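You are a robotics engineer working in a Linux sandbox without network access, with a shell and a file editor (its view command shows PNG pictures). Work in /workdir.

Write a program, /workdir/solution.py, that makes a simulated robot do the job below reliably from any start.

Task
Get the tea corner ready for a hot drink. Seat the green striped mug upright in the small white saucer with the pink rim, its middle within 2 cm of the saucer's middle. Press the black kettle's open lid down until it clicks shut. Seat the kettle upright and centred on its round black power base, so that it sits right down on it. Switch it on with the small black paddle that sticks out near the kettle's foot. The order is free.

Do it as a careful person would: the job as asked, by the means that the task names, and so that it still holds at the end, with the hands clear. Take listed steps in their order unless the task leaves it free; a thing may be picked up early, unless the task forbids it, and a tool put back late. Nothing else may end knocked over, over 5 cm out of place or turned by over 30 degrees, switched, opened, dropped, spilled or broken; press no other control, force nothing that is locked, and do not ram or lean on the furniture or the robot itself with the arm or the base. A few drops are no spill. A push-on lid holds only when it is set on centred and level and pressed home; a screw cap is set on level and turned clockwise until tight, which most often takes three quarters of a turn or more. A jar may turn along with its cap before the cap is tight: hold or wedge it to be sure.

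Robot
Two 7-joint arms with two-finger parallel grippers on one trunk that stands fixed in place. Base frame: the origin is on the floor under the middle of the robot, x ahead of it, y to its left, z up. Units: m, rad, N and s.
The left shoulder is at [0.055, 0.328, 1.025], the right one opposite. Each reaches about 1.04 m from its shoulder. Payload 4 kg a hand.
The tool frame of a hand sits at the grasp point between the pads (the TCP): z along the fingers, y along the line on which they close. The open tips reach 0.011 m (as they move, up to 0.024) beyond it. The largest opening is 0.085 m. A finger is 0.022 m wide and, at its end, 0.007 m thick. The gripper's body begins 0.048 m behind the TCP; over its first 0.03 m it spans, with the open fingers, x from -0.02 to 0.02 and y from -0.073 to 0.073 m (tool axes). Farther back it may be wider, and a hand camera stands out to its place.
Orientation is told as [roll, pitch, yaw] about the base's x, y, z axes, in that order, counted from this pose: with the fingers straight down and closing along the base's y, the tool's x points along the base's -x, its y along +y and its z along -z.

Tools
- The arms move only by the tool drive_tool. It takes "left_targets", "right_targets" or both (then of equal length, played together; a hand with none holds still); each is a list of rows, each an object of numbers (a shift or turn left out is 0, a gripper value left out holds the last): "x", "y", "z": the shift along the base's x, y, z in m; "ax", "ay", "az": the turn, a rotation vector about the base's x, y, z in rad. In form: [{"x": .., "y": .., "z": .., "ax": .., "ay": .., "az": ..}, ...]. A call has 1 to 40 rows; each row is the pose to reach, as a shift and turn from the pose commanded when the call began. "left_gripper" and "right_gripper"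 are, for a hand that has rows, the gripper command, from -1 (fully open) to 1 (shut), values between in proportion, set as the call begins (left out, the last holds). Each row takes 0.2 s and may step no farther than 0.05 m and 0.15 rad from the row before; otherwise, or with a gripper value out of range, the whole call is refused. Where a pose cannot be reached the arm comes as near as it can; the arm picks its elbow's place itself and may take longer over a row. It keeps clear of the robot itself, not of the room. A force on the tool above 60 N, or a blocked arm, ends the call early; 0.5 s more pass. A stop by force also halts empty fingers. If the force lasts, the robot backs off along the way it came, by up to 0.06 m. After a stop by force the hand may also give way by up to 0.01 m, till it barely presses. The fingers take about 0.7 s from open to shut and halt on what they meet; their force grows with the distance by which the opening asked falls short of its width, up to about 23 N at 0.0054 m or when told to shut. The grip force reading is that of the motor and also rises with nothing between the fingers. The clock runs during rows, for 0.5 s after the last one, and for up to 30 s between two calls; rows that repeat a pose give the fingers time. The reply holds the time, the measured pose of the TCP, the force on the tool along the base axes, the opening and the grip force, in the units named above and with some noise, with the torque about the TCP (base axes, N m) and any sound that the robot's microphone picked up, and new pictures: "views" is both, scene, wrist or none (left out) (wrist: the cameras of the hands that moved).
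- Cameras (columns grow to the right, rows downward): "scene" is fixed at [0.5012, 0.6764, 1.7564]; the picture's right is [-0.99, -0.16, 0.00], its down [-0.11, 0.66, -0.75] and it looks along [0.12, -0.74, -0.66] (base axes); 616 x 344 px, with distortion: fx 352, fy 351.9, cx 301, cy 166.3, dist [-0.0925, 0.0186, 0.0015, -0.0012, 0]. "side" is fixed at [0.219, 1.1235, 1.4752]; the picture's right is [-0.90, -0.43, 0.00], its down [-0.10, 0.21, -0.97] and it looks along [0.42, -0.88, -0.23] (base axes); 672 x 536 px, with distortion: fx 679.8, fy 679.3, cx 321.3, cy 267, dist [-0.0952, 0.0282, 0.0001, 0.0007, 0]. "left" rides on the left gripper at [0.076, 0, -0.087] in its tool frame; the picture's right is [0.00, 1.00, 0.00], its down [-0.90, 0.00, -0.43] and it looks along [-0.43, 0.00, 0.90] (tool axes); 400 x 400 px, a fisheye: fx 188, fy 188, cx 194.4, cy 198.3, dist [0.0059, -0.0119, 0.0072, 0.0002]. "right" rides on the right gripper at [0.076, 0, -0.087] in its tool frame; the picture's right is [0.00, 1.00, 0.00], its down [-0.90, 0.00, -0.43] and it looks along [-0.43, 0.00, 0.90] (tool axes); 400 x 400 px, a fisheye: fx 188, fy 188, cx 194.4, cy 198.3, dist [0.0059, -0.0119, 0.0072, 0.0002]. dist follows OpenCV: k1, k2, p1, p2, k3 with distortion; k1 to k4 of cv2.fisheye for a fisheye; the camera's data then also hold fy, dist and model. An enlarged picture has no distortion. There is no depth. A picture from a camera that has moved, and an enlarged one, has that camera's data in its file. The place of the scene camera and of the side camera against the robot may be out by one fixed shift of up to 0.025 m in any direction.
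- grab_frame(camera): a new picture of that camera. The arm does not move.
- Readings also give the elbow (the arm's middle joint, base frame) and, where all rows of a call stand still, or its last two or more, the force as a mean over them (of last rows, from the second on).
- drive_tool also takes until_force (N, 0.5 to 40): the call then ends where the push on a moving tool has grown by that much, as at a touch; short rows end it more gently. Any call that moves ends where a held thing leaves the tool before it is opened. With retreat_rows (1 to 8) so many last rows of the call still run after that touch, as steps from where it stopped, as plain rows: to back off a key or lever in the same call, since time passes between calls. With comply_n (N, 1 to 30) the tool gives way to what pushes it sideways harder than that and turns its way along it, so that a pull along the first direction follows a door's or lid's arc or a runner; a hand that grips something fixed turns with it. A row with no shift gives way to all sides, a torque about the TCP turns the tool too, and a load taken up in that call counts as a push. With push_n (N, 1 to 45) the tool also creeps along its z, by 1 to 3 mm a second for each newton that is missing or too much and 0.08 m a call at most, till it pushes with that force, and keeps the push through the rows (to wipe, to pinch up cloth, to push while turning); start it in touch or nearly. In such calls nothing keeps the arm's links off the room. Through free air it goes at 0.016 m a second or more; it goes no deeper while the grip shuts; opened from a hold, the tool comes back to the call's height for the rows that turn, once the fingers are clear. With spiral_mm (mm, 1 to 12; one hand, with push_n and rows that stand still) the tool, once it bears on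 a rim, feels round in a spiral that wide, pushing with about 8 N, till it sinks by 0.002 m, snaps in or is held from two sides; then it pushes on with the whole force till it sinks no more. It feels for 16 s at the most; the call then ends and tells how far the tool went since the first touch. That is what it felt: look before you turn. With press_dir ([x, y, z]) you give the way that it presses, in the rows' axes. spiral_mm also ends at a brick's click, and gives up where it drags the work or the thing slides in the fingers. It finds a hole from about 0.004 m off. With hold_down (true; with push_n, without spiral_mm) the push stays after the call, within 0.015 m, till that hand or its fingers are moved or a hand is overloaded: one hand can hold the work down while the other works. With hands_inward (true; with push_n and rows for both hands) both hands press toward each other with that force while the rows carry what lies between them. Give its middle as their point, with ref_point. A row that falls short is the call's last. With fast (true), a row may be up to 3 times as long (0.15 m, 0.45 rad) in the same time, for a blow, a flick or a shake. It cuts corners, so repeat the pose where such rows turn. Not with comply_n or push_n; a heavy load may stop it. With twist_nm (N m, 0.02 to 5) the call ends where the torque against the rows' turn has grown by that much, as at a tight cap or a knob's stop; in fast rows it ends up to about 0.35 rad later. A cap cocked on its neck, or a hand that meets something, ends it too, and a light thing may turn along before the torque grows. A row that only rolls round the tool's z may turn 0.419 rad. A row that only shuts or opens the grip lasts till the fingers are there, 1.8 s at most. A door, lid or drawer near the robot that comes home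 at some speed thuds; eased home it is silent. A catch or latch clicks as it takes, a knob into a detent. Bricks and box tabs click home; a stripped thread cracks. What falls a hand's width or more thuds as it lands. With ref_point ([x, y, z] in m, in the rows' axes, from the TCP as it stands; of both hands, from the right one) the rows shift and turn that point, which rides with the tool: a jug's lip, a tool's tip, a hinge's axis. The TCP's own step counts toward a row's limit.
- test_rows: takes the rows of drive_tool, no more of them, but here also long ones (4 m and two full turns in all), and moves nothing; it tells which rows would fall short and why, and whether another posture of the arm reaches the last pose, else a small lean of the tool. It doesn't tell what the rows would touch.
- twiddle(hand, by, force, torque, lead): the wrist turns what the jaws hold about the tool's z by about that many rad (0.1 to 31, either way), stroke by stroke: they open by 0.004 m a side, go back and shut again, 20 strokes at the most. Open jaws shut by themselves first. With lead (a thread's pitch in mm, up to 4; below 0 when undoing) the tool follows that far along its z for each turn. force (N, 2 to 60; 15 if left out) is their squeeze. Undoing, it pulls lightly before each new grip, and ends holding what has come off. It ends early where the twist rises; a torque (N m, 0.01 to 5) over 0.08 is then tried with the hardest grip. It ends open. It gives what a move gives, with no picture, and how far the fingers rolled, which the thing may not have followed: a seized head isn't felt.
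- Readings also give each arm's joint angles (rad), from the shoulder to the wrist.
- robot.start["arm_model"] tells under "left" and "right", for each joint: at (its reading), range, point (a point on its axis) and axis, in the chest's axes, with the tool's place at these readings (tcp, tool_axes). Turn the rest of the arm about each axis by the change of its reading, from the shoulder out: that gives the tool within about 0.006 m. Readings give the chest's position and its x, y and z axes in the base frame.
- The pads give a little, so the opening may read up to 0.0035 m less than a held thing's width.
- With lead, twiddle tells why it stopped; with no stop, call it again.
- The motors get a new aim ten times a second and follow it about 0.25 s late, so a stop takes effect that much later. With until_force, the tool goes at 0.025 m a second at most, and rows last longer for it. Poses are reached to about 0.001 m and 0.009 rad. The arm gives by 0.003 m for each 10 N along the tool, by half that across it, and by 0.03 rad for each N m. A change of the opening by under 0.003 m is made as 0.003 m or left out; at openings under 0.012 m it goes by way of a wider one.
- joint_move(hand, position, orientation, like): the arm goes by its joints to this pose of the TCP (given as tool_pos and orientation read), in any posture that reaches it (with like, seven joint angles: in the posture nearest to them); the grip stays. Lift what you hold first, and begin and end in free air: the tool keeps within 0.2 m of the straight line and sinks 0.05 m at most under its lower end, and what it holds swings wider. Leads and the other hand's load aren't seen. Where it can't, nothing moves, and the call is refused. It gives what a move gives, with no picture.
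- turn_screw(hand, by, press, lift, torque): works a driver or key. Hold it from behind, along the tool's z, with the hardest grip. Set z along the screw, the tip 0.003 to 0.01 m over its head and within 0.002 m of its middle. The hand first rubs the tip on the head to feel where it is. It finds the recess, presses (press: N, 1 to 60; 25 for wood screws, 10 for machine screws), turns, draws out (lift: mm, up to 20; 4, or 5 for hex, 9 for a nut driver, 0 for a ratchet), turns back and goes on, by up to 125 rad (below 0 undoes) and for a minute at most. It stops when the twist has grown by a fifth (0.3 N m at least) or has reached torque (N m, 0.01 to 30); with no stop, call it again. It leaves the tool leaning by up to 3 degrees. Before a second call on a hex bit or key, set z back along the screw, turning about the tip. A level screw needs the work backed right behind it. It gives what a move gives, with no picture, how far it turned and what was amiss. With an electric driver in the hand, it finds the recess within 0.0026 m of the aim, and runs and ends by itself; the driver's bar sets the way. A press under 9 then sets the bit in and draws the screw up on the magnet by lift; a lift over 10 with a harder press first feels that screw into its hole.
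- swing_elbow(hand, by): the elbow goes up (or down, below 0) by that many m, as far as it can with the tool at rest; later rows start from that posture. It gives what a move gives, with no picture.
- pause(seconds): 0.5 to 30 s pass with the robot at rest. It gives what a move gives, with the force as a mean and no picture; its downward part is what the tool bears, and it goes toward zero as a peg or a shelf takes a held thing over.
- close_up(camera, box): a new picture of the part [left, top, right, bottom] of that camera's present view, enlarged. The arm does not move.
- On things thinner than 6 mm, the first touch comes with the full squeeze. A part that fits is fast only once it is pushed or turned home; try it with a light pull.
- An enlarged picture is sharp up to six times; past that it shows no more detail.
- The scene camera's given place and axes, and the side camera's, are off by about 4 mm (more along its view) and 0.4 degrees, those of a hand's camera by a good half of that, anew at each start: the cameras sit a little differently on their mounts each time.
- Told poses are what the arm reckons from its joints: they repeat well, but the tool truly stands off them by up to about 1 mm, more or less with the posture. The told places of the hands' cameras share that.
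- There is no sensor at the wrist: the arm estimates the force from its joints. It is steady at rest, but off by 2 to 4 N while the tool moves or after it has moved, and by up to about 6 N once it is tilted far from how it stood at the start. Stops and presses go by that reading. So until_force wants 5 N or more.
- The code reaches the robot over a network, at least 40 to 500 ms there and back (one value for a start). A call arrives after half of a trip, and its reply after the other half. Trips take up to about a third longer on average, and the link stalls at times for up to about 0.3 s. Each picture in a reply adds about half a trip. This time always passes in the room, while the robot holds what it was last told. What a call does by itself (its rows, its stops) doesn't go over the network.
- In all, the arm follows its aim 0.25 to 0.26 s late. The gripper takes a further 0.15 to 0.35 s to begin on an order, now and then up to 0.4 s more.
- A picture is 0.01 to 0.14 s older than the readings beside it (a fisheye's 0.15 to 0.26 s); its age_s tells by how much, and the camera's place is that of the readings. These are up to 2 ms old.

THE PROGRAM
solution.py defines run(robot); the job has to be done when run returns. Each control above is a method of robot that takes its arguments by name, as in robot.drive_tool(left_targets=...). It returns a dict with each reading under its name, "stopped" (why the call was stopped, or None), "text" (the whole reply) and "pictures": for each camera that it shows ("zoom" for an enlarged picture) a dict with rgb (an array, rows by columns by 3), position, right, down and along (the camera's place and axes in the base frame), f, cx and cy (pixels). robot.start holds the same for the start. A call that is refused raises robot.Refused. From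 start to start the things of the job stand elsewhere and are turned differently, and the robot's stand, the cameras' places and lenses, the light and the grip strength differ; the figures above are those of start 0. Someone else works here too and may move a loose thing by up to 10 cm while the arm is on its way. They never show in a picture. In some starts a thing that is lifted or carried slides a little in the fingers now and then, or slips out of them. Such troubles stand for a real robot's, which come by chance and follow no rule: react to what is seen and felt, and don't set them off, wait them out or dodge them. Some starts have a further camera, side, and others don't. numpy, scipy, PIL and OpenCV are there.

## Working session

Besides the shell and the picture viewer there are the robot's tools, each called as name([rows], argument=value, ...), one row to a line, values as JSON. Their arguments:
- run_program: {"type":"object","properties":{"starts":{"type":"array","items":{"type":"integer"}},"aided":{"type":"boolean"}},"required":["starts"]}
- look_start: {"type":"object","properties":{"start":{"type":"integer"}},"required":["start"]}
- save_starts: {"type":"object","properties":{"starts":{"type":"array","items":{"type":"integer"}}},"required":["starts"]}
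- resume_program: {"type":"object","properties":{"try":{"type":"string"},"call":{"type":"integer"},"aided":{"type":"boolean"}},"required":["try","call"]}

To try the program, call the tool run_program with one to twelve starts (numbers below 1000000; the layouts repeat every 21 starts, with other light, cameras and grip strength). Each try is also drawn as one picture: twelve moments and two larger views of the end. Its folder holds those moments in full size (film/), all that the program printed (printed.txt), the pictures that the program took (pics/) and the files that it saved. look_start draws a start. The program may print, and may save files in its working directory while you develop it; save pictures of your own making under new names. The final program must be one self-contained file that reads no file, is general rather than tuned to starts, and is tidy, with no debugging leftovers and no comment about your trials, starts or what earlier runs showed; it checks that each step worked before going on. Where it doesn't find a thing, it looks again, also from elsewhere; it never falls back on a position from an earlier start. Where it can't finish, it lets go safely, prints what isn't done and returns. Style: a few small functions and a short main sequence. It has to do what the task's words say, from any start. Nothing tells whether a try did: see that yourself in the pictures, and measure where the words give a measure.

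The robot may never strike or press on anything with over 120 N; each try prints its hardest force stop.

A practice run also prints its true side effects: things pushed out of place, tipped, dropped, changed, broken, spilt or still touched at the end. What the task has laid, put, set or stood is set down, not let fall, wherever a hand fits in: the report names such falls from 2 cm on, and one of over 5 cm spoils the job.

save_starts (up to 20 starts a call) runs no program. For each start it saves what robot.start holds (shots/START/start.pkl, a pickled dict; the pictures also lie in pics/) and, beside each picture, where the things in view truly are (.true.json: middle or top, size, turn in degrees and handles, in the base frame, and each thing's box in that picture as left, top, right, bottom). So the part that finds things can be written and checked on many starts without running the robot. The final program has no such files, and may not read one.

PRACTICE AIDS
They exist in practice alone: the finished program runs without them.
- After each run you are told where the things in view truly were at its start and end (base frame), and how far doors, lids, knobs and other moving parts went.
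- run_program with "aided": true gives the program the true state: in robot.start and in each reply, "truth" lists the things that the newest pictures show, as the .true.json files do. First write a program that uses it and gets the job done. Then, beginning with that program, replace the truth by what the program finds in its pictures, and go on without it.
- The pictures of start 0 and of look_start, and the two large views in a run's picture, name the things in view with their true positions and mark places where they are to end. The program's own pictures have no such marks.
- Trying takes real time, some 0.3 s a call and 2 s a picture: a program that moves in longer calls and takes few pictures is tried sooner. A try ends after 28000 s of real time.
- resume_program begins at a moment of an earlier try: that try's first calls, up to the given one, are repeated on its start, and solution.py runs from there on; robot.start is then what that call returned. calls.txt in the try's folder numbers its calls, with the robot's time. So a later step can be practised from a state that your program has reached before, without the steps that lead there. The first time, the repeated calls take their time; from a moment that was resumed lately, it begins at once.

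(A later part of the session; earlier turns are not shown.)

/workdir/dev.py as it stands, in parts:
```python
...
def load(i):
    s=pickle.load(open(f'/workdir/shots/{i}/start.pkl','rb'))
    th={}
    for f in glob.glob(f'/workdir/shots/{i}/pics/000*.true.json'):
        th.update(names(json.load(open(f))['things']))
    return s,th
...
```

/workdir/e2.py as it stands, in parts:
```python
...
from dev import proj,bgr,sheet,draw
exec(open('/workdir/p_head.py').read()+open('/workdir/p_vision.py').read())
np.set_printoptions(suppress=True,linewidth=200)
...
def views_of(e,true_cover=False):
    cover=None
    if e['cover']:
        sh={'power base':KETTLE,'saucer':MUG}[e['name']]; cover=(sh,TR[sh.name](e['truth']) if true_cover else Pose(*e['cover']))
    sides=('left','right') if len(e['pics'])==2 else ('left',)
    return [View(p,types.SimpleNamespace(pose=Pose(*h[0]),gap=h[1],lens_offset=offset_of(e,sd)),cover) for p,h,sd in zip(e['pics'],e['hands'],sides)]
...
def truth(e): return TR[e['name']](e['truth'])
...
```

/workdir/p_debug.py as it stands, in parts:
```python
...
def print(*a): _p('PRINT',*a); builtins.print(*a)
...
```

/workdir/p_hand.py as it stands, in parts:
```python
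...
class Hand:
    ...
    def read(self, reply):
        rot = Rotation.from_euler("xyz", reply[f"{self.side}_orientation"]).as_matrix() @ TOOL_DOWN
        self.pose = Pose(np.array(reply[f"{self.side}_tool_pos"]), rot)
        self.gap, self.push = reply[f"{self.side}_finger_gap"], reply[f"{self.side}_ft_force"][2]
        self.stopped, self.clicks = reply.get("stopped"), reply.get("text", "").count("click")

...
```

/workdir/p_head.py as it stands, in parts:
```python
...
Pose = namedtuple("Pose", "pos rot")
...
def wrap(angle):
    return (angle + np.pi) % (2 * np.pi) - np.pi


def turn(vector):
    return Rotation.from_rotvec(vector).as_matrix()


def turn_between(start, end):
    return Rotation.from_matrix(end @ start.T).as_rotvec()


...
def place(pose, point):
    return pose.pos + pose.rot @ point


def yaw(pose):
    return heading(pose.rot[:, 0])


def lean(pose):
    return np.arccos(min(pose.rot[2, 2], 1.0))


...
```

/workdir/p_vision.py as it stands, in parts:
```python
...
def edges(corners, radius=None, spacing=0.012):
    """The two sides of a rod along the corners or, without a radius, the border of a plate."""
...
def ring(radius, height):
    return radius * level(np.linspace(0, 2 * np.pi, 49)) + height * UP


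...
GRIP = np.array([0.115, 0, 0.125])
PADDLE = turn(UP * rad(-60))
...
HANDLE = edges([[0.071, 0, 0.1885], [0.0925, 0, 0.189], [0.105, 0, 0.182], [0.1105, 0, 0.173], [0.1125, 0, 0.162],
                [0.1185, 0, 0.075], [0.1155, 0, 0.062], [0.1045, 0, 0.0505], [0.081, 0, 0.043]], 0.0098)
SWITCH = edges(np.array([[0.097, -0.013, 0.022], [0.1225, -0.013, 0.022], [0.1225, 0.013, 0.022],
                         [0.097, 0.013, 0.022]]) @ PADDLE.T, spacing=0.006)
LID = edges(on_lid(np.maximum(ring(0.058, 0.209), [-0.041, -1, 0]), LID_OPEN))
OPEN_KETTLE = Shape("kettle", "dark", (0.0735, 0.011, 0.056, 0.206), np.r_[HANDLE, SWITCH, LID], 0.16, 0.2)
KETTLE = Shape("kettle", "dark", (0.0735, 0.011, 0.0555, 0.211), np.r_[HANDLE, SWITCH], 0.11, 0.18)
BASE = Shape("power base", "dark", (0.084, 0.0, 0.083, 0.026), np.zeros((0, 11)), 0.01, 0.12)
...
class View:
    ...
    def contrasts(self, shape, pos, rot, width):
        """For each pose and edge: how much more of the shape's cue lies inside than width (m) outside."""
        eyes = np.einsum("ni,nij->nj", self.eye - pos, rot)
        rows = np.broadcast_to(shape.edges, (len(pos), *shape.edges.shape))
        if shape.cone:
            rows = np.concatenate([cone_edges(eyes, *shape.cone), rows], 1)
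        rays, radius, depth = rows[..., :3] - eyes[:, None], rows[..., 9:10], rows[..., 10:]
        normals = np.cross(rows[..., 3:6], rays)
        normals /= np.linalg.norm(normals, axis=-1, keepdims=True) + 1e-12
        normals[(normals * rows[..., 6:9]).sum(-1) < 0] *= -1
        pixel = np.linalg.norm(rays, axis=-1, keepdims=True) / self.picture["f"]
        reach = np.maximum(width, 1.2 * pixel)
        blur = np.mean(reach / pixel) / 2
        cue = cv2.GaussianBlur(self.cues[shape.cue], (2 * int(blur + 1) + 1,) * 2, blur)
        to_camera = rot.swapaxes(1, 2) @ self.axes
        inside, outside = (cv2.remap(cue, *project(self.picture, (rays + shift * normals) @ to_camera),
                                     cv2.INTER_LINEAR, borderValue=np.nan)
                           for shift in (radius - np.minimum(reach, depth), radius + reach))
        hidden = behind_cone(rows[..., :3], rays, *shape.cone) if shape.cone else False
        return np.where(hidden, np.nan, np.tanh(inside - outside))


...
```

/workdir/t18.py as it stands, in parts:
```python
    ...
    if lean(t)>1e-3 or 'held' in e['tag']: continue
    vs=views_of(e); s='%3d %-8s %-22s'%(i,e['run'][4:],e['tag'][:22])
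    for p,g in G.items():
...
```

View /workdir/v/a.png

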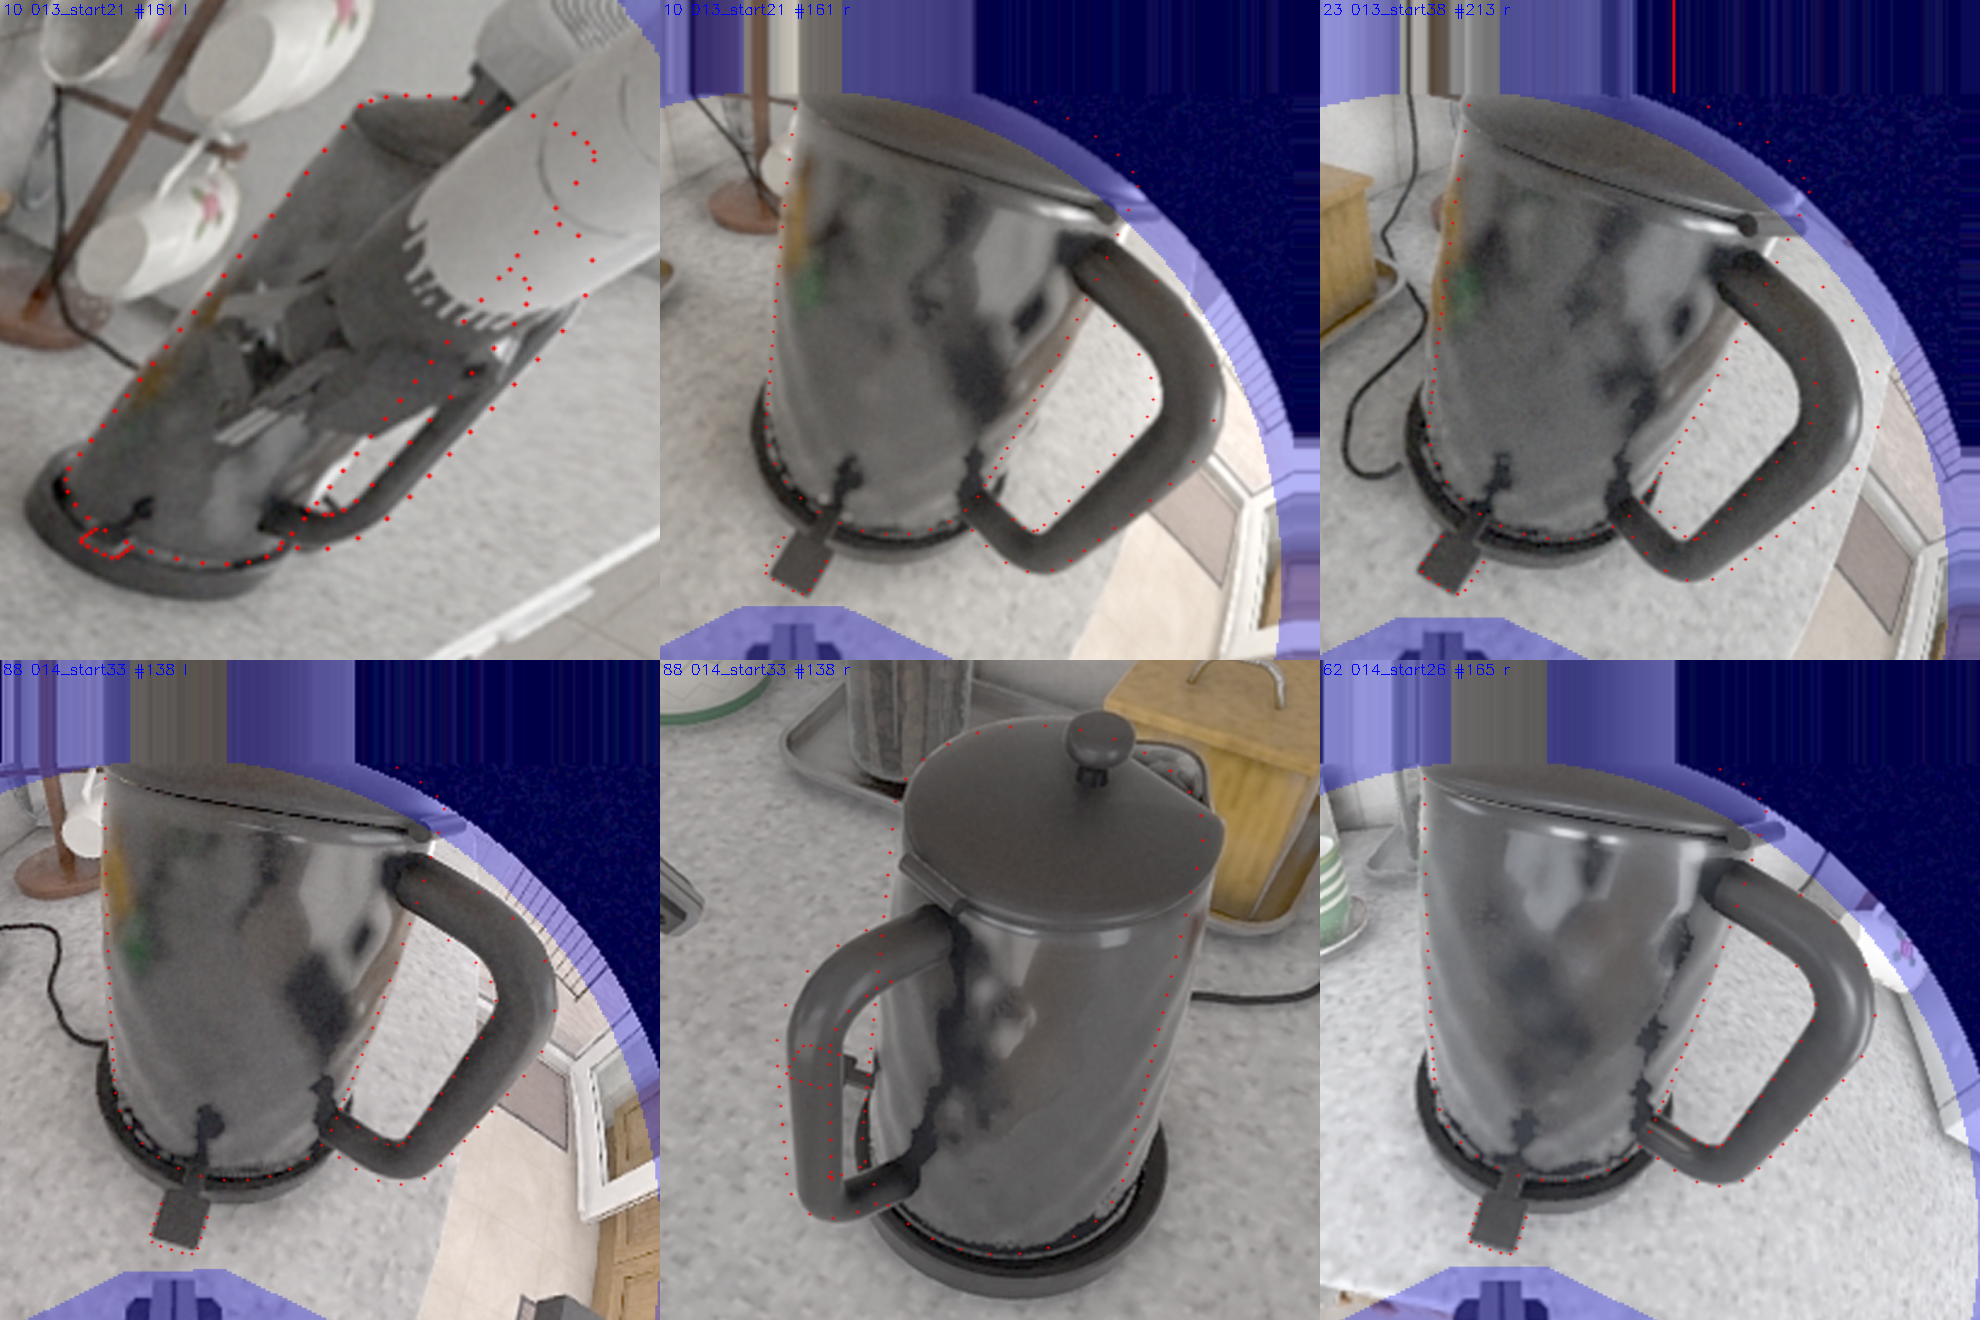

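```bash
cd /workdir && cat > t19.py <<'E'
import e2
from e2 import *
es=pickle.load(open('v/k.pkl','rb'))
src=open('p_head.py').read()+open('p_vision.py').read()
def variant(*reps):
    s=src
    for a,b in reps: assert a in s,a; s=s.replace(a,b)
    g={}; exec(s,g); return g
clip=("np.tanh(inside - outside))","np.maximum(np.tanh(inside - outside), -0.2))")
foot=("(0.0735, 0.011, 0.0555, 0.211)","(0.0715, 0.033, 0.0555, 0.211)")
pad=("spacing=0.006","spacing=0.003")
knob=("np.r_[HANDLE, SWITCH], 0.11","np.r_[HANDLE, SWITCH, edges(ring(0.0072, 0.2325) - [0.0125, 0, 0], 0.0038, 0.006)], 0.11")
names=sys.argv[2].split(',')
G={n:variant(*[globals()[k] for k in n.split('+') if k!='cur']) for n in names}
PAD=PADDLE@[.109,0,.022]; R={}
for i,e in enumerate(es):
    t=truth(e); held='held' in e['tag']
    if e['open'] or held!=(sys.argv[1]=='held') or not held and lean(t)>1e-3: continue
    s='%3d %-8s %-22s'%(i,e['run'][4:],e['tag'][:22])
    for p,g in G.items():
        e2.View=g['View']; vs=views_of(e); sh=g['KETTLE']
        if held:
            h=Pose(*e['hands'][1][0]); gap=e['hands'][1][1]; k=Pose(*e['at'])
            wedge=np.arccos(min(1,0.0222/np.hypot(gap,0.0262)))-np.arctan2(0.0262,gap)
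            rot=k.rot@turn([0,np.arcsin(abs(k.rot[:,2]@h.rot[:,1]))-wedge,0])
            q=g['fit'](sh,vs,Pose(h.pos-rot@GRIP,rot),[0.006,0.02,0.035,0.03,0.01,0.2],GRIP,count=3000)
            if p==names[0]: s+=' true %s'%((place(t,GRIP)-h.pos)@t.rot*1000).round(0)
            d=(q.pos-t.pos)*1000; s+=' | %14s %14s %.2f'%(d.round(0),np.degrees(turn_between(t.rot,q.rot)@t.rot).round(0),g['match'](sh,vs,q))
            R.setdefault((np.linalg.norm(vs[0].eye-t.pos)<.5,p),[]).append([np.linalg.norm(d[:2]),d[2],np.degrees(np.linalg.norm(turn_between(t.rot,q.rot)[:2]))])
        else:
            q=g['locate'](sh,vs,t.pos+[.008,-.006,0],(.03,.03),count=2000)
            d=[(place(q,X)-place(t,X))[:2]@t.rot[:2,:2]*1000 for X in(np.zeros(3),GRIP,PAD)]
            s+=' | %10s %5.1f %.2f'%(d[0].round(0),np.degrees(wrap(yaw(q)-yaw(t))),g['match'](sh,vs,q)); R.setdefault((e['tag'][:20],p),[]).append([np.linalg.norm(x) for x in d])
    if held or 'switch' in s: print(s)
for k,v in sorted(R.items()): print(k,np.sqrt(np.mean(np.square(v),0)).round(1),np.max(v,0).round(1))
E
export OMP_NUM_THREADS=1; (python3 t19.py free cur,clip,foot,clip+pad,clip+pad+knob > v/o1.txt &  python3 t19.py held cur,clip,clip+pad,clip+pad+knob > v/o2.txt; wait); cat v/o1.txt v/o2.txt
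```

```text
 10 start21  switch_on/approach/spo | [  3. -12.]   7.7 0.60 |    [2. 1.]  -0.1 0.62 |    [2. 1.]   0.0 0.62 |    [2. 1.]   0.0 0.66 |    [2. 1.]   0.1 0.65
 23 start38  switch_on/approach/spo |  [-2. -1.]  -0.0 0.54 |  [-2. -1.]  -0.1 0.62 |  [-2. -1.]  -0.1 0.62 |  [-2. -1.]  -0.1 0.66 |  [-2. -2.]   0.1 0.66
 32 start23  switch_on/approach/spo |  [-1.  1.]   0.1 0.63 |  [-1.  1.]  -0.1 0.67 |  [-1.  1.]   0.1 0.60 |  [-1.  1.]  -0.0 0.70 |  [-1.  1.]  -0.1 0.70
 33 start23  switch_on/approach/spo |  [-1.  1.]  -0.1 0.62 |  [-1.  1.]  -0.1 0.65 |  [-1.  1.]  -0.1 0.60 |  [-1.  1.]  -0.3 0.69 |  [-1.  1.]  -0.2 0.69
 34 start23  switch_on/approach/spo |  [-1.  1.]  -0.1 0.63 |  [-1.  1.]  -0.2 0.66 |  [-1.  1.]  -0.1 0.61 |  [-1.  1.]  -0.3 0.70 |  [-1.  2.]  -0.4 0.70
 62 start26  switch_on/approach/spo |  [-2.  0.]  -0.0 0.59 |  [-2.  0.]  -0.0 0.63 |  [-3.  0.]  -0.0 0.62 |  [-2.  0.]   0.1 0.66 |  [-2.  0.]   0.1 0.66
 88 start33  switch_on/approach/spo |  [-1.  3.]   0.5 0.60 |  [-1.  3.]   0.5 0.68 |  [-1.  3.]   0.6 0.68 |  [-1.  3.]   0.4 0.72 |  [-1.  3.]   0.4 0.72
101 start40  switch_on/approach/spo |  [-1.  3.]  -0.3 0.55 |  [-1.  2.]   0.0 0.62 |  [-1.  2.]   0.0 0.60 |  [-1.  3.]  -0.2 0.66 |  [-1.  3.]  -0.1 0.66
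('seat_kettle/approach', 'clip') [2.  1.9 2.4] [4.3 3.4 4.5]
('seat_kettle/approach', 'clip+pad') [2.  1.9 2.6] [4.3 3.4 4.7]
('seat_kettle/approach', 'clip+pad+knob') [2.1 1.9 2.5] [4.4 3.3 4.7]
('seat_kettle/approach', 'cur') [2.1 2.  2.6] [4.4 3.3 4.7]
('seat_kettle/approach', 'foot') [2.4 2.  2.8] [5.2 3.4 5.6]
('seat_kettle/check_se', 'clip') [2.8 2.7 2.9] [4.1 4.3 4.1]
('seat_kettle/check_se', 'clip+pad') [2.8 2.9 2.9] [4.2 5.  4.2]
('seat_kettle/check_se', 'clip+pad+knob') [2.6 2.9 2.7] [4.4 4.9 4.4]
('seat_kettle/check_se', 'cur') [3.  2.8 3. ] [4.2 4.4 4.2]
('seat_kettle/check_se', 'foot') [2.9 2.8 2.9] [4.  4.5 4. ]
('seat_kettle/find/spo', 'clip') [2.4 2.6 2.4] [5.3 5.8 5.5]
('seat_kettle/find/spo', 'clip+pad') [2.5 2.5 2.4] [5.3 5.3 5.3]
('seat_kettle/find/spo', 'clip+pad+knob') [2.7 2.6 2.7] [5.7 5.4 5.6]
('seat_kettle/find/spo', 'cur') [2.9 2.9 2.9] [5.6 5.6 5.6]
('seat_kettle/find/spo', 'foot') [3.5 4.2 3. ] [5.9 9.1 5.5]
('switch_on/approach/s', 'clip') [2.4 2.5 2.5] [3.4 4.4 3.7]
('switch_on/approach/s', 'clip+pad') [2.4 2.5 2.5] [3.3 4.1 3.6]
('switch_on/approach/s', 'clip+pad+knob') [2.5 2.5 2.6] [3.4 4.2 3.6]
('switch_on/approach/s', 'cur') [5.1 2.8 6.1] [12.7  4.4 15.9]
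('switch_on/approach/s', 'foot') [2.4 2.6 2.5] [3.4 4.4 3.8]
  4 start21  seat_kettle/see_held_k true [ 0. -7. -0.] |     [0. 1. 1.]  [-1.  0. -0.] 0.56 |     [1. 2. 1.]  [-1. -0. -0.] 0.60 |  [-0.  4.  0.]  [-1. -0. -0.] 0.64 |     [0. 3. 0.]  [-1. -0. -0.] 0.60
  5 start21  seat_kettle/see_held_k true [ 1. -8. -1.] |  [ 1. -2.  1.]  [ 0.  0. -1.] 0.54 |     [1. 2. 1.]  [-1.  0. -1.] 0.60 |  [ 1. -4.  1.]  [ 1.  0. -1.] 0.59 |  [-2. -5.  1.]  [ 0.  0. -2.] 0.58
  6 start21  seat_kettle/see_held_k true [ 2. -7. -1.] |  [ 3. -1.  1.]  [ 0.  0. -1.] 0.62 |     [3. 1. 1.]  [-1.  0. -1.] 0.63 |     [2. 0. 1.]  [ 0. -0. -0.] 0.54 |  [ 0. -4.  1.]  [ 2. -0. -1.] 0.57
  7 start21  seat_kettle/see_held_k true [ 1. -7. -1.] |  [ 2. -2.  1.]  [-0.  1. -1.] 0.59 |  [ 3. -1.  1.]  [-0.  1. -1.] 0.64 |  [ 2. -4.  1.]  [ 2.  1. -1.] 0.57 |  [ 0. -3.  1.]  [ 1. -0. -1.] 0.55
  8 start21  seat_kettle/see_held_k true [ 1. -7. -1.] |  [ 3. -1.  1.]  [ 1.  1. -1.] 0.60 |     [2. 1. 1.]  [-1.  0. -1.] 0.62 |  [ 1. -2.  1.]  [ 1.  0. -1.] 0.60 |  [ 3. -1.  1.]  [-0.  1. -1.] 0.60
 15 start38  seat_kettle/see_held_k true [ 1. -5. -1.] |  [ 1.  2. -0.]  [-0.  0. -0.] 0.46 |  [ 2.  2. -1.]  [-0.  0.  0.] 0.49 |  [ 2.  3. -1.]  [-0. -0. -0.] 0.52 |  [ 2.  2. -1.]  [-0. -0. -0.] 0.51
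 16 start38  seat_kettle/see_held_k true [ 1. -5. -1.] |  [-3.  2.  0.]  [-0.  0. -1.] 0.39 |  [-3.  2.  1.]  [-1.  0. -1.] 0.43 |  [-4.  2.  1.]  [-0.  0. -1.] 0.46 |  [-2.  3.  1.]  [-1.  0. -1.] 0.50
 17 start38  seat_kettle/see_held_k true [ 1. -6. -2.] |     [1. 1. 1.]  [-0.  0. -1.] 0.59 |     [1. 1. 1.]  [-0.  0. -1.] 0.61 |     [1. 1. 0.]  [-1.  0. -1.] 0.54 |  [-2. -1. -0.]  [ 1. -0. -1.] 0.52
 18 start38  seat_kettle/see_held_k true [ 1. -4. -3.] |  [ 0. -0.  0.]  [ 1.  1. -0.] 0.59 |  [ 0. -0.  1.]  [ 1.  1. -0.] 0.63 |  [ 0. -3. -0.]  [ 2.  1. -1.] 0.61 |  [ 0. -0.  0.]  [ 1.  0. -0.] 0.59
 19 start38  seat_kettle/see_held_k true [ 1. -5. -2.] |  [-1. -2.  0.]  [ 1.  0. -1.] 0.62 |  [-0. -1.  0.]  [ 0.  0. -1.] 0.64 |  [-1. -1.  0.]  [ 1.  0. -0.] 0.61 |  [-1. -3.  0.]  [ 1.  1. -1.] 0.61
 20 start38  seat_kettle/see_held_k true [ 1. -5. -2.] |  [ 0. -3. -0.]  [ 2.  1. -1.] 0.61 |  [ 0. -3.  0.]  [ 2.  1. -1.] 0.64 |  [ 0. -2.  0.]  [ 1.  1. -0.] 0.58 |  [-0. -3. -0.]  [ 2.  1. -1.] 0.61
 21 start38  seat_kettle/see_held_k true [ 1. -5. -2.] |  [-0. -3.  0.]  [ 1.  1. -1.] 0.63 |  [-1. -2. -0.]  [ 1.  0. -1.] 0.65 |  [-0. -3.  0.]  [ 1.  1. -1.] 0.63 |  [ 1. -3.  0.]  [ 1.  1. -1.] 0.62
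 39 start25  seat_kettle/see_held_k true [  1. -17.  -1.] |  [-2. -3. -1.]  [ 1. -1.  1.] 0.54 |  [-3. -3. -1.]  [ 1. -2.  1.] 0.58 |  [-2. -3. -1.]  [ 1. -1.  1.] 0.61 |  [-1. -3. -0.]  [ 1. -1.  1.] 0.57
 40 start25  seat_kettle/see_held_k true [  2. -17.  -1.] |     [2. 0. 1.]  [-0.  0. -0.] 0.59 |     [0. 1. 1.]  [-0. -0.  0.] 0.59 |  [ 2. -1.  1.]  [ 0.  0. -1.] 0.62 |     [1. 1. 2.]  [-0.  0.  0.] 0.61
 57 start26  seat_kettle/see_held_k true [ 2. 10. -0.] |     [6. 1. 2.]  [ 1.  0. -1.] 0.60 |     [5. 1. 1.]  [ 1.  0. -1.] 0.61 |     [5. 0. 1.]  [ 1.  0. -1.] 0.65 |  [ 5. -0.  1.]  [ 1. -0. -1.] 0.62
 58 start26  seat_kettle/see_held_k true [ 0.  9. -1.] |     [6. 2. 1.]     [0. 0. 1.] 0.67 |     [7. 2. 1.]     [0. 0. 1.] 0.69 |     [7. 2. 2.]     [1. 0. 1.] 0.71 |     [7. 2. 2.]     [1. 0. 1.] 0.68
 59 start26  seat_kettle/see_held_k true [ 1. 10. -1.] |     [3. 3. 2.]     [0. 1. 1.] 0.66 |     [2. 3. 2.]  [-0.  1.  0.] 0.70 |     [3. 3. 2.]     [0. 1. 0.] 0.72 |  [ 4. -0.  1.]  [ 1. -0. -0.] 0.74
 60 start26  seat_kettle/see_held_k true [ 1.  9. -1.] |  [ 7. -2.  1.]     [2. 0. 0.] 0.61 |  [ 5. -0.  1.]     [2. 0. 1.] 0.64 |     [4. 2. 2.]     [1. 0. 1.] 0.66 |     [4. 1. 1.]     [1. 0. 1.] 0.64
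 67 start29  seat_kettle/see_held_k true [  1. -12.  -1.] |  [ 2. -1.  3.]  [ 0.  1. -0.] 0.53 |  [ 1. -1.  3.]  [ 0.  1. -0.] 0.57 |     [0. 0. 3.]  [-0.  0. -0.] 0.62 |  [-1.  1.  2.]  [-0. -0. -0.] 0.59
 68 start29  seat_kettle/see_held_k true [  2. -13.  -1.] |  [ 3. -1.  4.]  [-0.  1.  0.] 0.57 |  [ 3. -1.  4.]  [-0.  1.  0.] 0.60 |  [ 2. -1.  4.]  [-0.  1.  0.] 0.63 |  [ 1. -1.  2.]  [ 0.  0. -0.] 0.60
 69 start29  seat_kettle/see_held_k true [  2. -12.  -0.] |  [ 1. -1.  2.]  [ 0.  1. -0.] 0.64 |  [ 1. -1.  2.]  [ 0.  1. -0.] 0.66 |  [ 1. -1.  2.]  [ 0.  1. -0.] 0.59 |  [ 1. -2.  2.]  [ 0.  1. -0.] 0.59
 70 start29  seat_kettle/see_held_k true [  2. -12.  -1.] |  [ 1. -1.  2.]     [0. 0. 0.] 0.65 |  [ 3. -0.  2.]     [0. 1. 1.] 0.67 |  [ 1. -1.  2.]     [0. 0. 0.] 0.69 |  [ 1. -1.  2.]     [1. 0. 0.] 0.67
 83 start33  seat_kettle/see_held_k true [  2. -12.  -1.] |  [ 2. -1.  2.]  [-0.  1.  1.] 0.54 |  [ 2. -1.  2.]     [0. 1. 1.] 0.59 |  [ 2. -1.  3.]  [-0.  0.  1.] 0.63 |  [ 2. -1.  3.]  [-0.  1.  1.] 0.61
 84 start33  seat_kettle/see_held_k true [  2. -12.  -2.] |  [-0. -2.  2.]  [-1. -0.  0.] 0.64 |  [ 1. -3.  2.]  [-0.  0.  0.] 0.67 |  [ 1. -1.  2.]  [-1.  0.  0.] 0.69 |  [ 1. -2.  2.]  [-1.  0.  0.] 0.68
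 85 start33  seat_kettle/see_held_k true [  1. -12.  -2.] |  [-0. -2. -2.]  [-0.  0.  0.] 0.62 |  [-1. -3. -2.]     [0. 0. 1.] 0.64 |  [-1. -2. -2.]  [ 0. -0.  1.] 0.58 |  [-1. -2. -2.]  [ 0. -0.  1.] 0.57
 86 start33  seat_kettle/see_held_k true [  2. -11.  -2.] |  [-2. -3. -0.]  [ 1. -1.  0.] 0.60 |  [-1. -0.  0.]  [-0. -0.  0.] 0.65 |     [0. 0. 0.]  [-1. -0.  0.] 0.64 |  [-1. -0. -0.]  [-0. -1.  0.] 0.63
 93 start40  seat_kettle/see_held_k true [ 2. -8. -1.] |     [2. 1. 3.]  [-1.  1. -0.] 0.62 |  [ 3. -1.  3.]  [-0.  1. -0.] 0.65 |  [ 3. -3.  3.]  [ 0.  1. -1.] 0.66 |  [ 2. -3.  2.]  [ 0.  0. -1.] 0.65
 94 start40  seat_kettle/see_held_k true [ 2. -8. -1.] |  [ 2. -3.  1.]  [ 0. -0. -0.] 0.61 |  [ 2. -2.  1.]  [-0. -0. -0.] 0.63 |  [ 2. -3.  1.]  [ 0.  0. -0.] 0.66 |  [ 2. -3. -2.]  [ 1. -0. -1.] 0.70
 95 start40  seat_kettle/see_held_k true [ 2. -7. -2.] |     [3. 1. 2.]  [-1.  0. -1.] 0.59 |  [ 3. -2.  2.]  [-0.  0. -1.] 0.60 |     [3. 1. 2.]  [-1.  0. -1.] 0.56 |  [ 2. -0.  1.]  [-1. -0. -1.] 0.55
 96 start40  seat_kettle/see_held_k true [ 2. -8. -2.] |  [ 0. -4.  2.]  [ 0. -0. -1.] 0.51 |     [2. 1. 2.]  [-1. -0. -1.] 0.56 |  [ 2. -4.  3.]  [ 0.  0. -1.] 0.52 |  [ 2. -2.  2.]  [ 0.  0. -0.] 0.53
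 97 start40  seat_kettle/see_held_k true [ 1. -7. -2.] |  [ 1. -2.  1.]  [ 0. -0. -0.] 0.58 |  [ 2. -2.  1.]  [ 0.  0. -1.] 0.63 |  [ 1. -1.  1.]  [ 0. -0.  0.] 0.59 |  [ 1. -0.  1.]  [ 0. -0.  0.] 0.59
 98 start40  seat_kettle/see_held_k true [ 2. -8. -1.] |  [ 2. -1.  2.]  [-1.  0. -1.] 0.55 |  [ 1. -2.  2.]  [ 0. -0.  0.] 0.57 |  [ 2. -4.  2.]  [ 1.  0. -0.] 0.53 |     [2. 1. 2.]  [-1. -0. -1.] 0.57
 99 start40  seat_kettle/see_held_k true [ 1. -7. -2.] |  [ 3. -2.  2.]  [-0.  1. -1.] 0.57 |     [2. 0. 2.]  [-0. -0.  0.] 0.58 |  [ 2. -3.  2.]  [ 0.  0. -0.] 0.56 |  [ 2. -3.  2.]  [ 0.  0. -0.] 0.57
(np.False_, 'clip') [3.5 2.  1. ] [7.  3.8 2.3]
(np.False_, 'clip+pad') [3.8 1.9 0.9] [7.4 3.6 2. ]
(np.False_, 'clip+pad+knob') [3.7 1.8 0.8] [7.6 2.8 1.7]
(np.False_, 'cur') [3.3 1.9 0.9] [6.7 3.8 2. ]
(np.True_, 'clip') [2.8 1.4 0.9] [5.2 2.3 1.9]
(np.True_, 'clip+pad') [2.8 1.5 1. ] [4.2 2.5 1.9]
(np.True_, 'clip+pad+knob') [2.8 1.3 1.1] [4.2 2.2 1.9]
(np.True_, 'cur') [3.1 1.4 1. ] [7.  2.4 2.2]
```

```bash
cd /workdir && python3 - <<'E'
s=open('p_vision.py').read()
s=s.replace("np.tanh(inside - outside))","np.maximum(np.tanh(inside - outside), -0.2))").replace("spacing=0.006","spacing=0.004")
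open('p_vision.py','w').write(s)
E
python3 t12.py 2>&1 | cut -c1-190; cat runs/015_start23/log.txt | head -60 | cut -c1-200
```

```text
 0 side 1 [ 0.69 -0.07] [ 0.68 -0.45] yaw 170 160
     0 25.9 [-0.04  0.63 -0.    1.77  1.61 -1.32 -0.19] [ 0.31 -0.34  1.37] | 26.4 [-0.72  0.74  0.01  1.4   1.95 -1.76 -0.34] [ 0.27 -0.52  1.34]
     -0.7 21.5 [-0.47  0.75 -0.69  1.75  1.88 -0.93 -0.27] [ 0.31 -0.47  1.34] | 22.8 [-1.09  0.86 -0.69  1.38  2.31 -1.44 -0.54] [ 0.2  -0.61  1.3 ]
     -1.1 19.3 [-0.66  0.94 -1.09  1.74  2.2  -0.65 -0.45] [ 0.32 -0.54  1.28] | 21.2 [-1.23  1.02 -1.09  1.38  2.61 -1.27 -0.75] [ 0.17 -0.67  1.25]
 1 side 1 [0.63 0.03] [ 0.76 -0.21] yaw 176 160
     0 25.5 [ 0.15  0.59 -0.    1.84  1.54 -1.26 -0.15] [ 0.29 -0.3   1.37] | 27.6 [-0.25  0.66  0.    1.58  1.68 -1.37 -0.35] [ 0.31 -0.4   1.36]
     -0.7 20.9 [-0.3   0.72 -0.7   1.83  1.76 -0.87 -0.18] [ 0.32 -0.42  1.34] | 23.5 [-0.65  0.77 -0.69  1.56  2.01 -1.   -0.46] [ 0.29 -0.51  1.33]
     -1.1 18.6 [-0.49  0.91 -1.09  1.82  2.03 -0.57 -0.32] [ 0.35 -0.49  1.29] | 21.5 [-0.82  0.95 -1.09  1.56  2.36 -0.76 -0.67] [ 0.28 -0.58  1.28]
 2 side 1 [ 0.8  -0.02] [ 0.81 -0.31] yaw 185 160
     0 34.0 [-0.    1.01 -0.    0.93  1.8  -1.58 -0.62] [ 0.42 -0.34  1.25] | 30.9 [-0.39  0.82  0.    1.23  1.78 -1.51 -0.51] [ 0.34 -0.45  1.31]
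     -0.7 31.6 [-0.24  1.11 -0.69  0.91  2.36 -1.3  -0.76] [ 0.42 -0.43  1.22] | 27.7 [-0.71  0.93 -0.69  1.21  2.24 -1.19 -0.67] [ 0.31 -0.56  1.28]
     -1.1 30.6 [-0.34  1.23 -1.09  0.91  2.75 -1.19 -0.93] [ 0.43 -0.47  1.17] | 26.2 [-0.84  1.08 -1.09  1.21  2.62 -1.03 -0.87] [ 0.3  -0.61  1.23]
 3 side 1 [ 0.68 -0.08] [ 0.72 -0.27] yaw 180 160
     0 26.5 [-0.11  0.71 -0.    1.59  1.8  -1.51 -0.26] [ 0.33 -0.36  1.34] | 25.8 [-0.38  0.62  0.    1.64  1.75 -1.46 -0.3 ] [ 0.29 -0.43  1.37]
     -0.7 22.4 [-0.51  0.83 -0.69  1.58  2.14 -1.13 -0.42] [ 0.33 -0.49  1.31] | 21.5 [-0.8   0.74 -0.69  1.63  2.06 -1.1  -0.43] [ 0.25 -0.54  1.34]
     -1.1 20.4 [-0.67  1.01 -1.09  1.57  2.48 -0.91 -0.64] [ 0.33 -0.56  1.25] | 19.4 [-0.97  0.92 -1.09  1.62  2.37 -0.87 -0.63] [ 0.24 -0.61  1.29]
 4 side 1 [ 0.7 -0.1] [ 0.75 -0.34] yaw 194 160
     0 29.2 [-0.15  0.9  -0.    1.18  1.95 -1.8  -0.4 ] [ 0.38 -0.38  1.29] | 27.7 [-0.5   0.73  0.    1.43  1.83 -1.58 -0.39] [ 0.3  -0.47  1.34]
     -0.7 26.3 [-0.45  1.01 -0.69  1.17  2.39 -1.5  -0.6 ] [ 0.37 -0.49  1.25] | 23.9 [-0.87  0.84 -0.69  1.41  2.2  -1.24 -0.55] [ 0.26 -0.57  1.31]
     -1.1 25.0 [-0.57  1.16 -1.09  1.16  2.72 -1.36 -0.8 ] [ 0.38 -0.54  1.2 ] | 22.1 [-1.02  1.01 -1.09  1.41  2.54 -1.05 -0.76] [ 0.24 -0.64  1.25]
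 5 side -1 [0.59 0.01] [ 0.64 -0.28] yaw 240 230
     0 23.8 [ 1.07  0.6  -0.01  1.84 -1.72 -1.44  0.14] [ 0.18 -0.13  1.37] | 19.8 [ 0.5   0.34 -0.01  2.2  -1.39 -1.2   0.04] [ 0.18 -0.27  1.42]
     -0.7 25.7 [ 0.62  0.72 -0.7   1.82 -1.52 -1.83  0.12] [ 0.29 -0.18  1.34] | 21.2 [-0.03  0.43 -0.7   2.18 -1.34 -1.47  0.09] [ 0.23 -0.34  1.41]
     -1.1 25.8 [ 0.56  0.75 -0.8   1.82 -1.48 -1.89  0.12] [ 0.3  -0.18  1.33] | 20.9 [-0.27  0.6  -1.09  2.17 -1.27 -1.73  0.16] [ 0.28 -0.4   1.38]
 6 side 1 [ 0.63 -0.13] [ 0.67 -0.33] yaw 180 160
     0 23.5 [-0.22  0.64 -0.    1.75  1.88 -1.57 -0.16] [ 0.3  -0.39  1.36] | 23.7 [-0.55  0.6   0.    1.7   1.86 -1.58 -0.25] [ 0.26 -0.46  1.37]
     -0.7 19.2 [-0.66  0.76 -0.69  1.73  2.15 -1.21 -0.33] [ 0.28 -0.51  1.33] | 19.3 [-0.98  0.71 -0.69  1.68  2.13 -1.24 -0.4 ] [ 0.21 -0.56  1.35]
     -1.1 17.1 [-0.84  0.95 -1.09  1.72  2.45 -0.97 -0.56] [ 0.28 -0.59  1.28] | 17.3 [-1.16  0.89 -1.09  1.67  2.41 -1.01 -0.61] [ 0.18 -0.63  1.29]
 7 side 1 [ 0.67 -0.16] [ 0.69 -0.38] yaw 145 160
     0 22.7 [-0.03  0.44 -0.    2.17  1.16 -1.1   0.08] [ 0.24 -0.34  1.4 ] | 25.3 [-0.61  0.67  0.01  1.55  1.9  -1.65 -0.3 ] [ 0.27 -0.48  1.35]
     -0.7 18.3 [-0.54  0.56 -0.69  2.15  1.14 -0.78  0.26] [ 0.24 -0.45  1.38] | 21.3 [-1.01  0.79 -0.69  1.53  2.22 -1.31 -0.48] [ 0.21 -0.58  1.32]
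     -1.1 15.8 [-0.76  0.75 -1.09  2.14  1.02 -0.51  0.51] [ 0.26 -0.53  1.34] | 19.4 [-1.17  0.96 -1.09  1.53  2.52 -1.11 -0.69] [ 0.18 -0.65  1.27]
 8 side 1 [0.62 0.1 ] [ 0.62 -0.25] yaw 184 160
     0 27.1 [ 0.25  0.66 -0.01  1.71  1.59 -1.29 -0.23] [ 0.31 -0.27  1.36] | 20.3 [-0.43  0.45  0.    1.98  1.77 -1.47 -0.14] [ 0.23 -0.41  1.4 ]
     -0.7 22.8 [-0.17  0.78 -0.7   1.69  1.89 -0.9  -0.3 ] [ 0.35 -0.39  1.33] | 15.3 [-0.92  0.56 -0.69  1.96  1.93 -1.14 -0.23] [ 0.19 -0.51  1.38]
     -1.1 20.7 [-0.35  0.97 -1.09  1.68  2.23 -0.63 -0.5 ] [ 0.38 -0.46  1.27] | 13.0 [-1.14  0.74 -1.09  1.95  2.13 -0.88 -0.38] [ 0.17 -0.59  1.34]
 9 side -1 [ 0.75 -0.09] [ 0.78 -0.48] yaw 219 230
     0 30.0 [ 0.78  0.83 -0.01  1.32 -1.8  -1.54  0.4 ] [ 0.29 -0.11  1.31] | 27.5 [-0.1   0.49  0.    1.91 -0.87 -0.79 -0.02] [ 0.26 -0.36  1.4 ]
     -0.7 31.5 [ 0.47  0.93 -0.64  1.31 -1.43 -1.89  0.38] [ 0.36 -0.18  1.28] | 26.8 [-0.58  0.6  -0.69  1.89 -0.88 -1.07  0.26] [ 0.25 -0.46  1.37]
     -1.1 31.5 [ 0.46  0.93 -0.65  1.31 -1.43 -1.89  0.38] [ 0.36 -0.19  1.28] | 25.6 [-0.78  0.78 -1.09  1.89 -0.82 -1.3   0.47] [ 0.26 -0.54  1.33]
10 side 1 [ 0.64 -0.09] [ 0.67 -0.32] yaw 179 160
     0 24.2 [-0.13  0.63 -0.    1.76  1.8  -1.49 -0.17] [ 0.31 -0.37  1.36] | 23.5 [-0.53  0.58  0.    1.72  1.85 -1.57 -0.24] [ 0.26 -0.45  1.38]
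     -0.7 19.8 [-0.56  0.76 -0.69  1.74  2.07 -1.12 -0.32] [ 0.3  -0.49  1.33] | 19.1 [-0.97  0.7  -0.69  1.7   2.11 -1.22 -0.39] [ 0.21 -0.55  1.35]
     -1.1 17.7 [-0.75  0.94 -1.09  1.73  2.38 -0.87 -0.54] [ 0.3  -0.57  1.28] | 17.0 [-1.15  0.88 -1.09  1.7   2.39 -0.99 -0.59] [ 0.18 -0.63  1.3 ]
11 side 1 [ 0.68 -0.09] [ 0.84 -0.34] yaw 197 160
     0 28.8 [-0.15  0.89 -0.    1.19  1.98 -1.84 -0.38] [ 0.38 -0.38  1.29] | 32.5 [-0.43  0.91  0.    1.05  1.79 -1.57 -0.6 ] [ 0.36 -0.47  1.28]
     -0.7 25.8 [-0.46  1.01 -0.69  1.17  2.41 -1.54 -0.59] [ 0.37 -0.49  1.25] | 29.9 [-0.7   1.01 -0.69  1.03  2.31 -1.27 -0.75] [ 0.33 -0.56  1.25]
     -1.1 24.5 [-0.58  1.15 -1.09  1.17  2.73 -1.41 -0.79] [ 0.38 -0.55  1.2 ] | 28.6 [-0.81  1.14 -1.09  1.02  2.69 -1.14 -0.93] [ 0.32 -0.61  1.2 ]
12 side 1 [ 0.65 -0.08] [ 0.67 -0.37] yaw 189 160
     0 26.2 [-0.13  0.75 -0.    1.51  1.91 -1.65 -0.26] [ 0.34 -0.37  1.33] | 24.2 [-0.62  0.63  0.01  1.63  1.9  -1.64 -0.26] [ 0.26 -0.48  1.36]
     -0.7 22.4 [-0.51  0.87 -0.69  1.49  2.27 -1.3  -0.46] [ 0.33 -0.49  1.3 ] | 20.0 [-1.03  0.75 -0.69  1.61  2.19 -1.3  -0.44] [ 0.2  -0.58  1.34]
     -1.1 20.6 [-0.67  1.04 -1.09  1.49  2.59 -1.11 -0.69] [ 0.34 -0.56  1.24] | 18.1 [-1.2   0.92 -1.09  1.6   2.48 -1.09 -0.65] [ 0.17 -0.64  1.28]
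13 side 1 [ 0.57 -0.04] [ 0.66 -0.36] yaw 94 160
     0 24.4 [ 1.07  0.58 -0.01  1.87 -1.25 -1.06  1.25] [ 0.18 -0.13  1.38] | 23.7 [-0.62  0.62  0.01  1.66  1.9  -1.64 -0.25] [ 0.25 -0.47  1.37]
     -0.7 26.1 [ 0.62  0.71 -0.7   1.85 -1.11 -1.43  1.4 ] [ 0.28 -0.18  1.35] | 19.5 [-1.04  0.73 -0.69  1.64  2.18 -1.3  -0.42] [ 0.19 -0.57  1.34]
     -1.1 26.2 [ 0.43  0.9  -1.09  1.84 -0.95 -1.7   1.56] [ 0.36 -0.2   1.29] | 17.5 [-1.22  0.91 -1.09  1.64  2.46 -1.08 -0.63] [ 0.17 -0.64  1.29]
14 side 1 [ 0.68 -0.07] [ 0.67 -0.36] yaw 179 160
     0 26.3 [-0.09  0.69 -0.    1.63  1.77 -1.48 -0.25] [ 0.33 -0.36  1.35] | 24.1 [-0.6   0.62  0.01  1.64  1.89 -1.63 -0.26] [ 0.26 -0.47  1.37]
     -0.7 22.1 [-0.5   0.81 -0.69  1.61  2.1  -1.1  -0.39] [ 0.32 -0.48  1.32] | 19.9 [-1.02  0.74 -0.69  1.63  2.18 -1.29 -0.43] [ 0.2  -0.57  1.34]
     -1.1 20.1 [-0.67  1.   -1.09  1.61  2.44 -0.87 -0.62] [ 0.33 -0.55  1.26] | 17.9 [-1.19  0.92 -1.09  1.62  2.46 -1.07 -0.64] [ 0.17 -0.64  1.29]
15 side 1 [ 0.56 -0.1 ] [ 0.64 -0.33] yaw 83 160
     0 23.2 [ 1.06  0.59 -0.01  1.86 -1.41 -1.17  1.28] [ 0.18 -0.13  1.37] | 22.0 [-0.59  0.55  0.01  1.79  1.89 -1.6  -0.19] [ 0.24 -0.46  1.38]
     -0.7 25.2 [ 0.61  0.71 -0.7   1.84 -1.23 -1.55  1.38] [ 0.29 -0.18  1.35] | 17.5 [-1.04  0.66 -0.69  1.77  2.12 -1.26 -0.35] [ 0.18 -0.55  1.36]
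     -1.1 25.5 [ 0.42  0.9  -1.09  1.83 -1.05 -1.84  1.51] [ 0.36 -0.21  1.29] | 15.4 [-1.24  0.85 -1.09  1.77  2.37 -1.03 -0.55] [ 0.15 -0.63  1.31]
16 side -1 [0.66 0.02] [ 0.78 -0.26] yaw 221 230
     0 29.4 [ 1.    0.87 -0.01  1.24 -1.89 -1.7   0.4 ] [ 0.24 -0.06  1.3 ] | 27.1 [ 0.4   0.55 -0.    1.79 -1.39 -1.09  0.23] [ 0.27 -0.25  1.38]
     -0.7 30.5 [ 0.81  0.9  -0.39  1.24 -1.68 -1.89  0.35] [ 0.29 -0.1   1.29] | 28.0 [-0.05  0.67 -0.7   1.77 -1.21 -1.45  0.33] [ 0.32 -0.35  1.36]
     -1.1 30.5 [ 0.8   0.9  -0.4   1.25 -1.67 -1.89  0.35] [ 0.29 -0.1   1.29] | 27.6 [-0.24  0.85 -1.09  1.76 -1.04 -1.72  0.45] [ 0.36 -0.41  1.31]
17 side 1 [ 0.63 -0.05] [ 0.73 -0.38] yaw 87 160
     0 27.0 [ 0.97  0.67 -0.01  1.67 -1.33 -1.05  1.37] [ 0.21 -0.12  1.35] | 27.4 [-0.57  0.74  0.    1.41  1.87 -1.64 -0.39] [ 0.3  -0.49  1.34]
     -0.7 28.6 [ 0.56  0.8  -0.7   1.66 -1.11 -1.43  1.51] [ 0.32 -0.18  1.32] | 23.7 [-0.94  0.85 -0.69  1.39  2.24 -1.31 -0.56] [ 0.24 -0.59  1.3 ]
     -1.1 28.7 [ 0.39  0.98 -1.09  1.65 -0.91 -1.69  1.67] [ 0.38 -0.21  1.26] | 22.0 [-1.08  1.01 -1.09  1.39  2.57 -1.12 -0.77] [ 0.22 -0.65  1.25]
18 side -1 [ 0.65 -0.07] [ 0.77 -0.4 ] yaw 220 230
     0 26.0 [ 0.94  0.72 -0.01  1.56 -1.89 -1.62  0.25] [ 0.23 -0.11  1.34] | 26.4 [ 0.1   0.48 -0.    1.94 -1.08 -0.91  0.07] [ 0.25 -0.32  1.4 ]
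     -0.7 27.6 [ 0.64  0.79 -0.51  1.55 -1.68 -1.89  0.19] [ 0.3  -0.16  1.32] | 26.4 [-0.38  0.59 -0.69  1.92 -1.02 -1.22  0.26] [ 0.27 -0.42  1.38]
     -1.1 27.5 [ 0.63  0.79 -0.53  1.56 -1.67 -1.89  0.18] [ 0.3  -0.16  1.32] | 25.5 [-0.59  0.77 -1.09  1.91 -0.93 -1.46  0.43] [ 0.29 -0.5   1.33]
19 side 1 [ 0.59 -0.08] [ 0.73 -0.42] yaw 180 160
     0 22.1 [-0.13  0.57 -0.    1.89  1.8  -1.49 -0.1 ] [ 0.28 -0.36  1.38] | 28.3 [-0.62  0.79  0.    1.31  1.89 -1.7  -0.42] [ 0.3  -0.51  1.32]
     -0.7 17.5 [-0.59  0.69 -0.69  1.88  2.02 -1.12 -0.23] [ 0.28 -0.48  1.35] | 24.9 [-0.96  0.9  -0.69  1.29  2.29 -1.38 -0.6 ] [ 0.24 -0.6   1.29]
     -1.1 15.3 [-0.79  0.88 -1.09  1.87  2.29 -0.85 -0.43] [ 0.28 -0.56  1.3 ] | 23.3 [-1.1   1.05 -1.09  1.28  2.62 -1.21 -0.8 ] [ 0.22 -0.66  1.24]
20 side 1 [ 0.57 -0.21] [ 0.75 -0.42] yaw 88 160
     0 19.7 [ 0.86  0.42 -0.01  2.21 -1.07 -1.08  1.03] [ 0.18 -0.2   1.41] | 28.9 [-0.61  0.81  0.    1.26  1.88 -1.7  -0.45] [ 0.31 -0.51  1.31]
     -0.7 21.5 [ 0.35  0.53 -0.7   2.2  -1.05 -1.38  1.2 ] [ 0.26 -0.26  1.39] | 25.6 [-0.94  0.92 -0.69  1.24  2.3  -1.38 -0.63] [ 0.25 -0.6   1.28]
     -1.1 21.7 [ 0.12  0.72 -1.09  2.19 -1.   -1.63  1.35] [ 0.33 -0.31  1.35] | 24.1 [-1.07  1.07 -1.09  1.24  2.64 -1.23 -0.82] [ 0.23 -0.66  1.23]cat: runs/015_start23/log.txt: No such file or directory
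```

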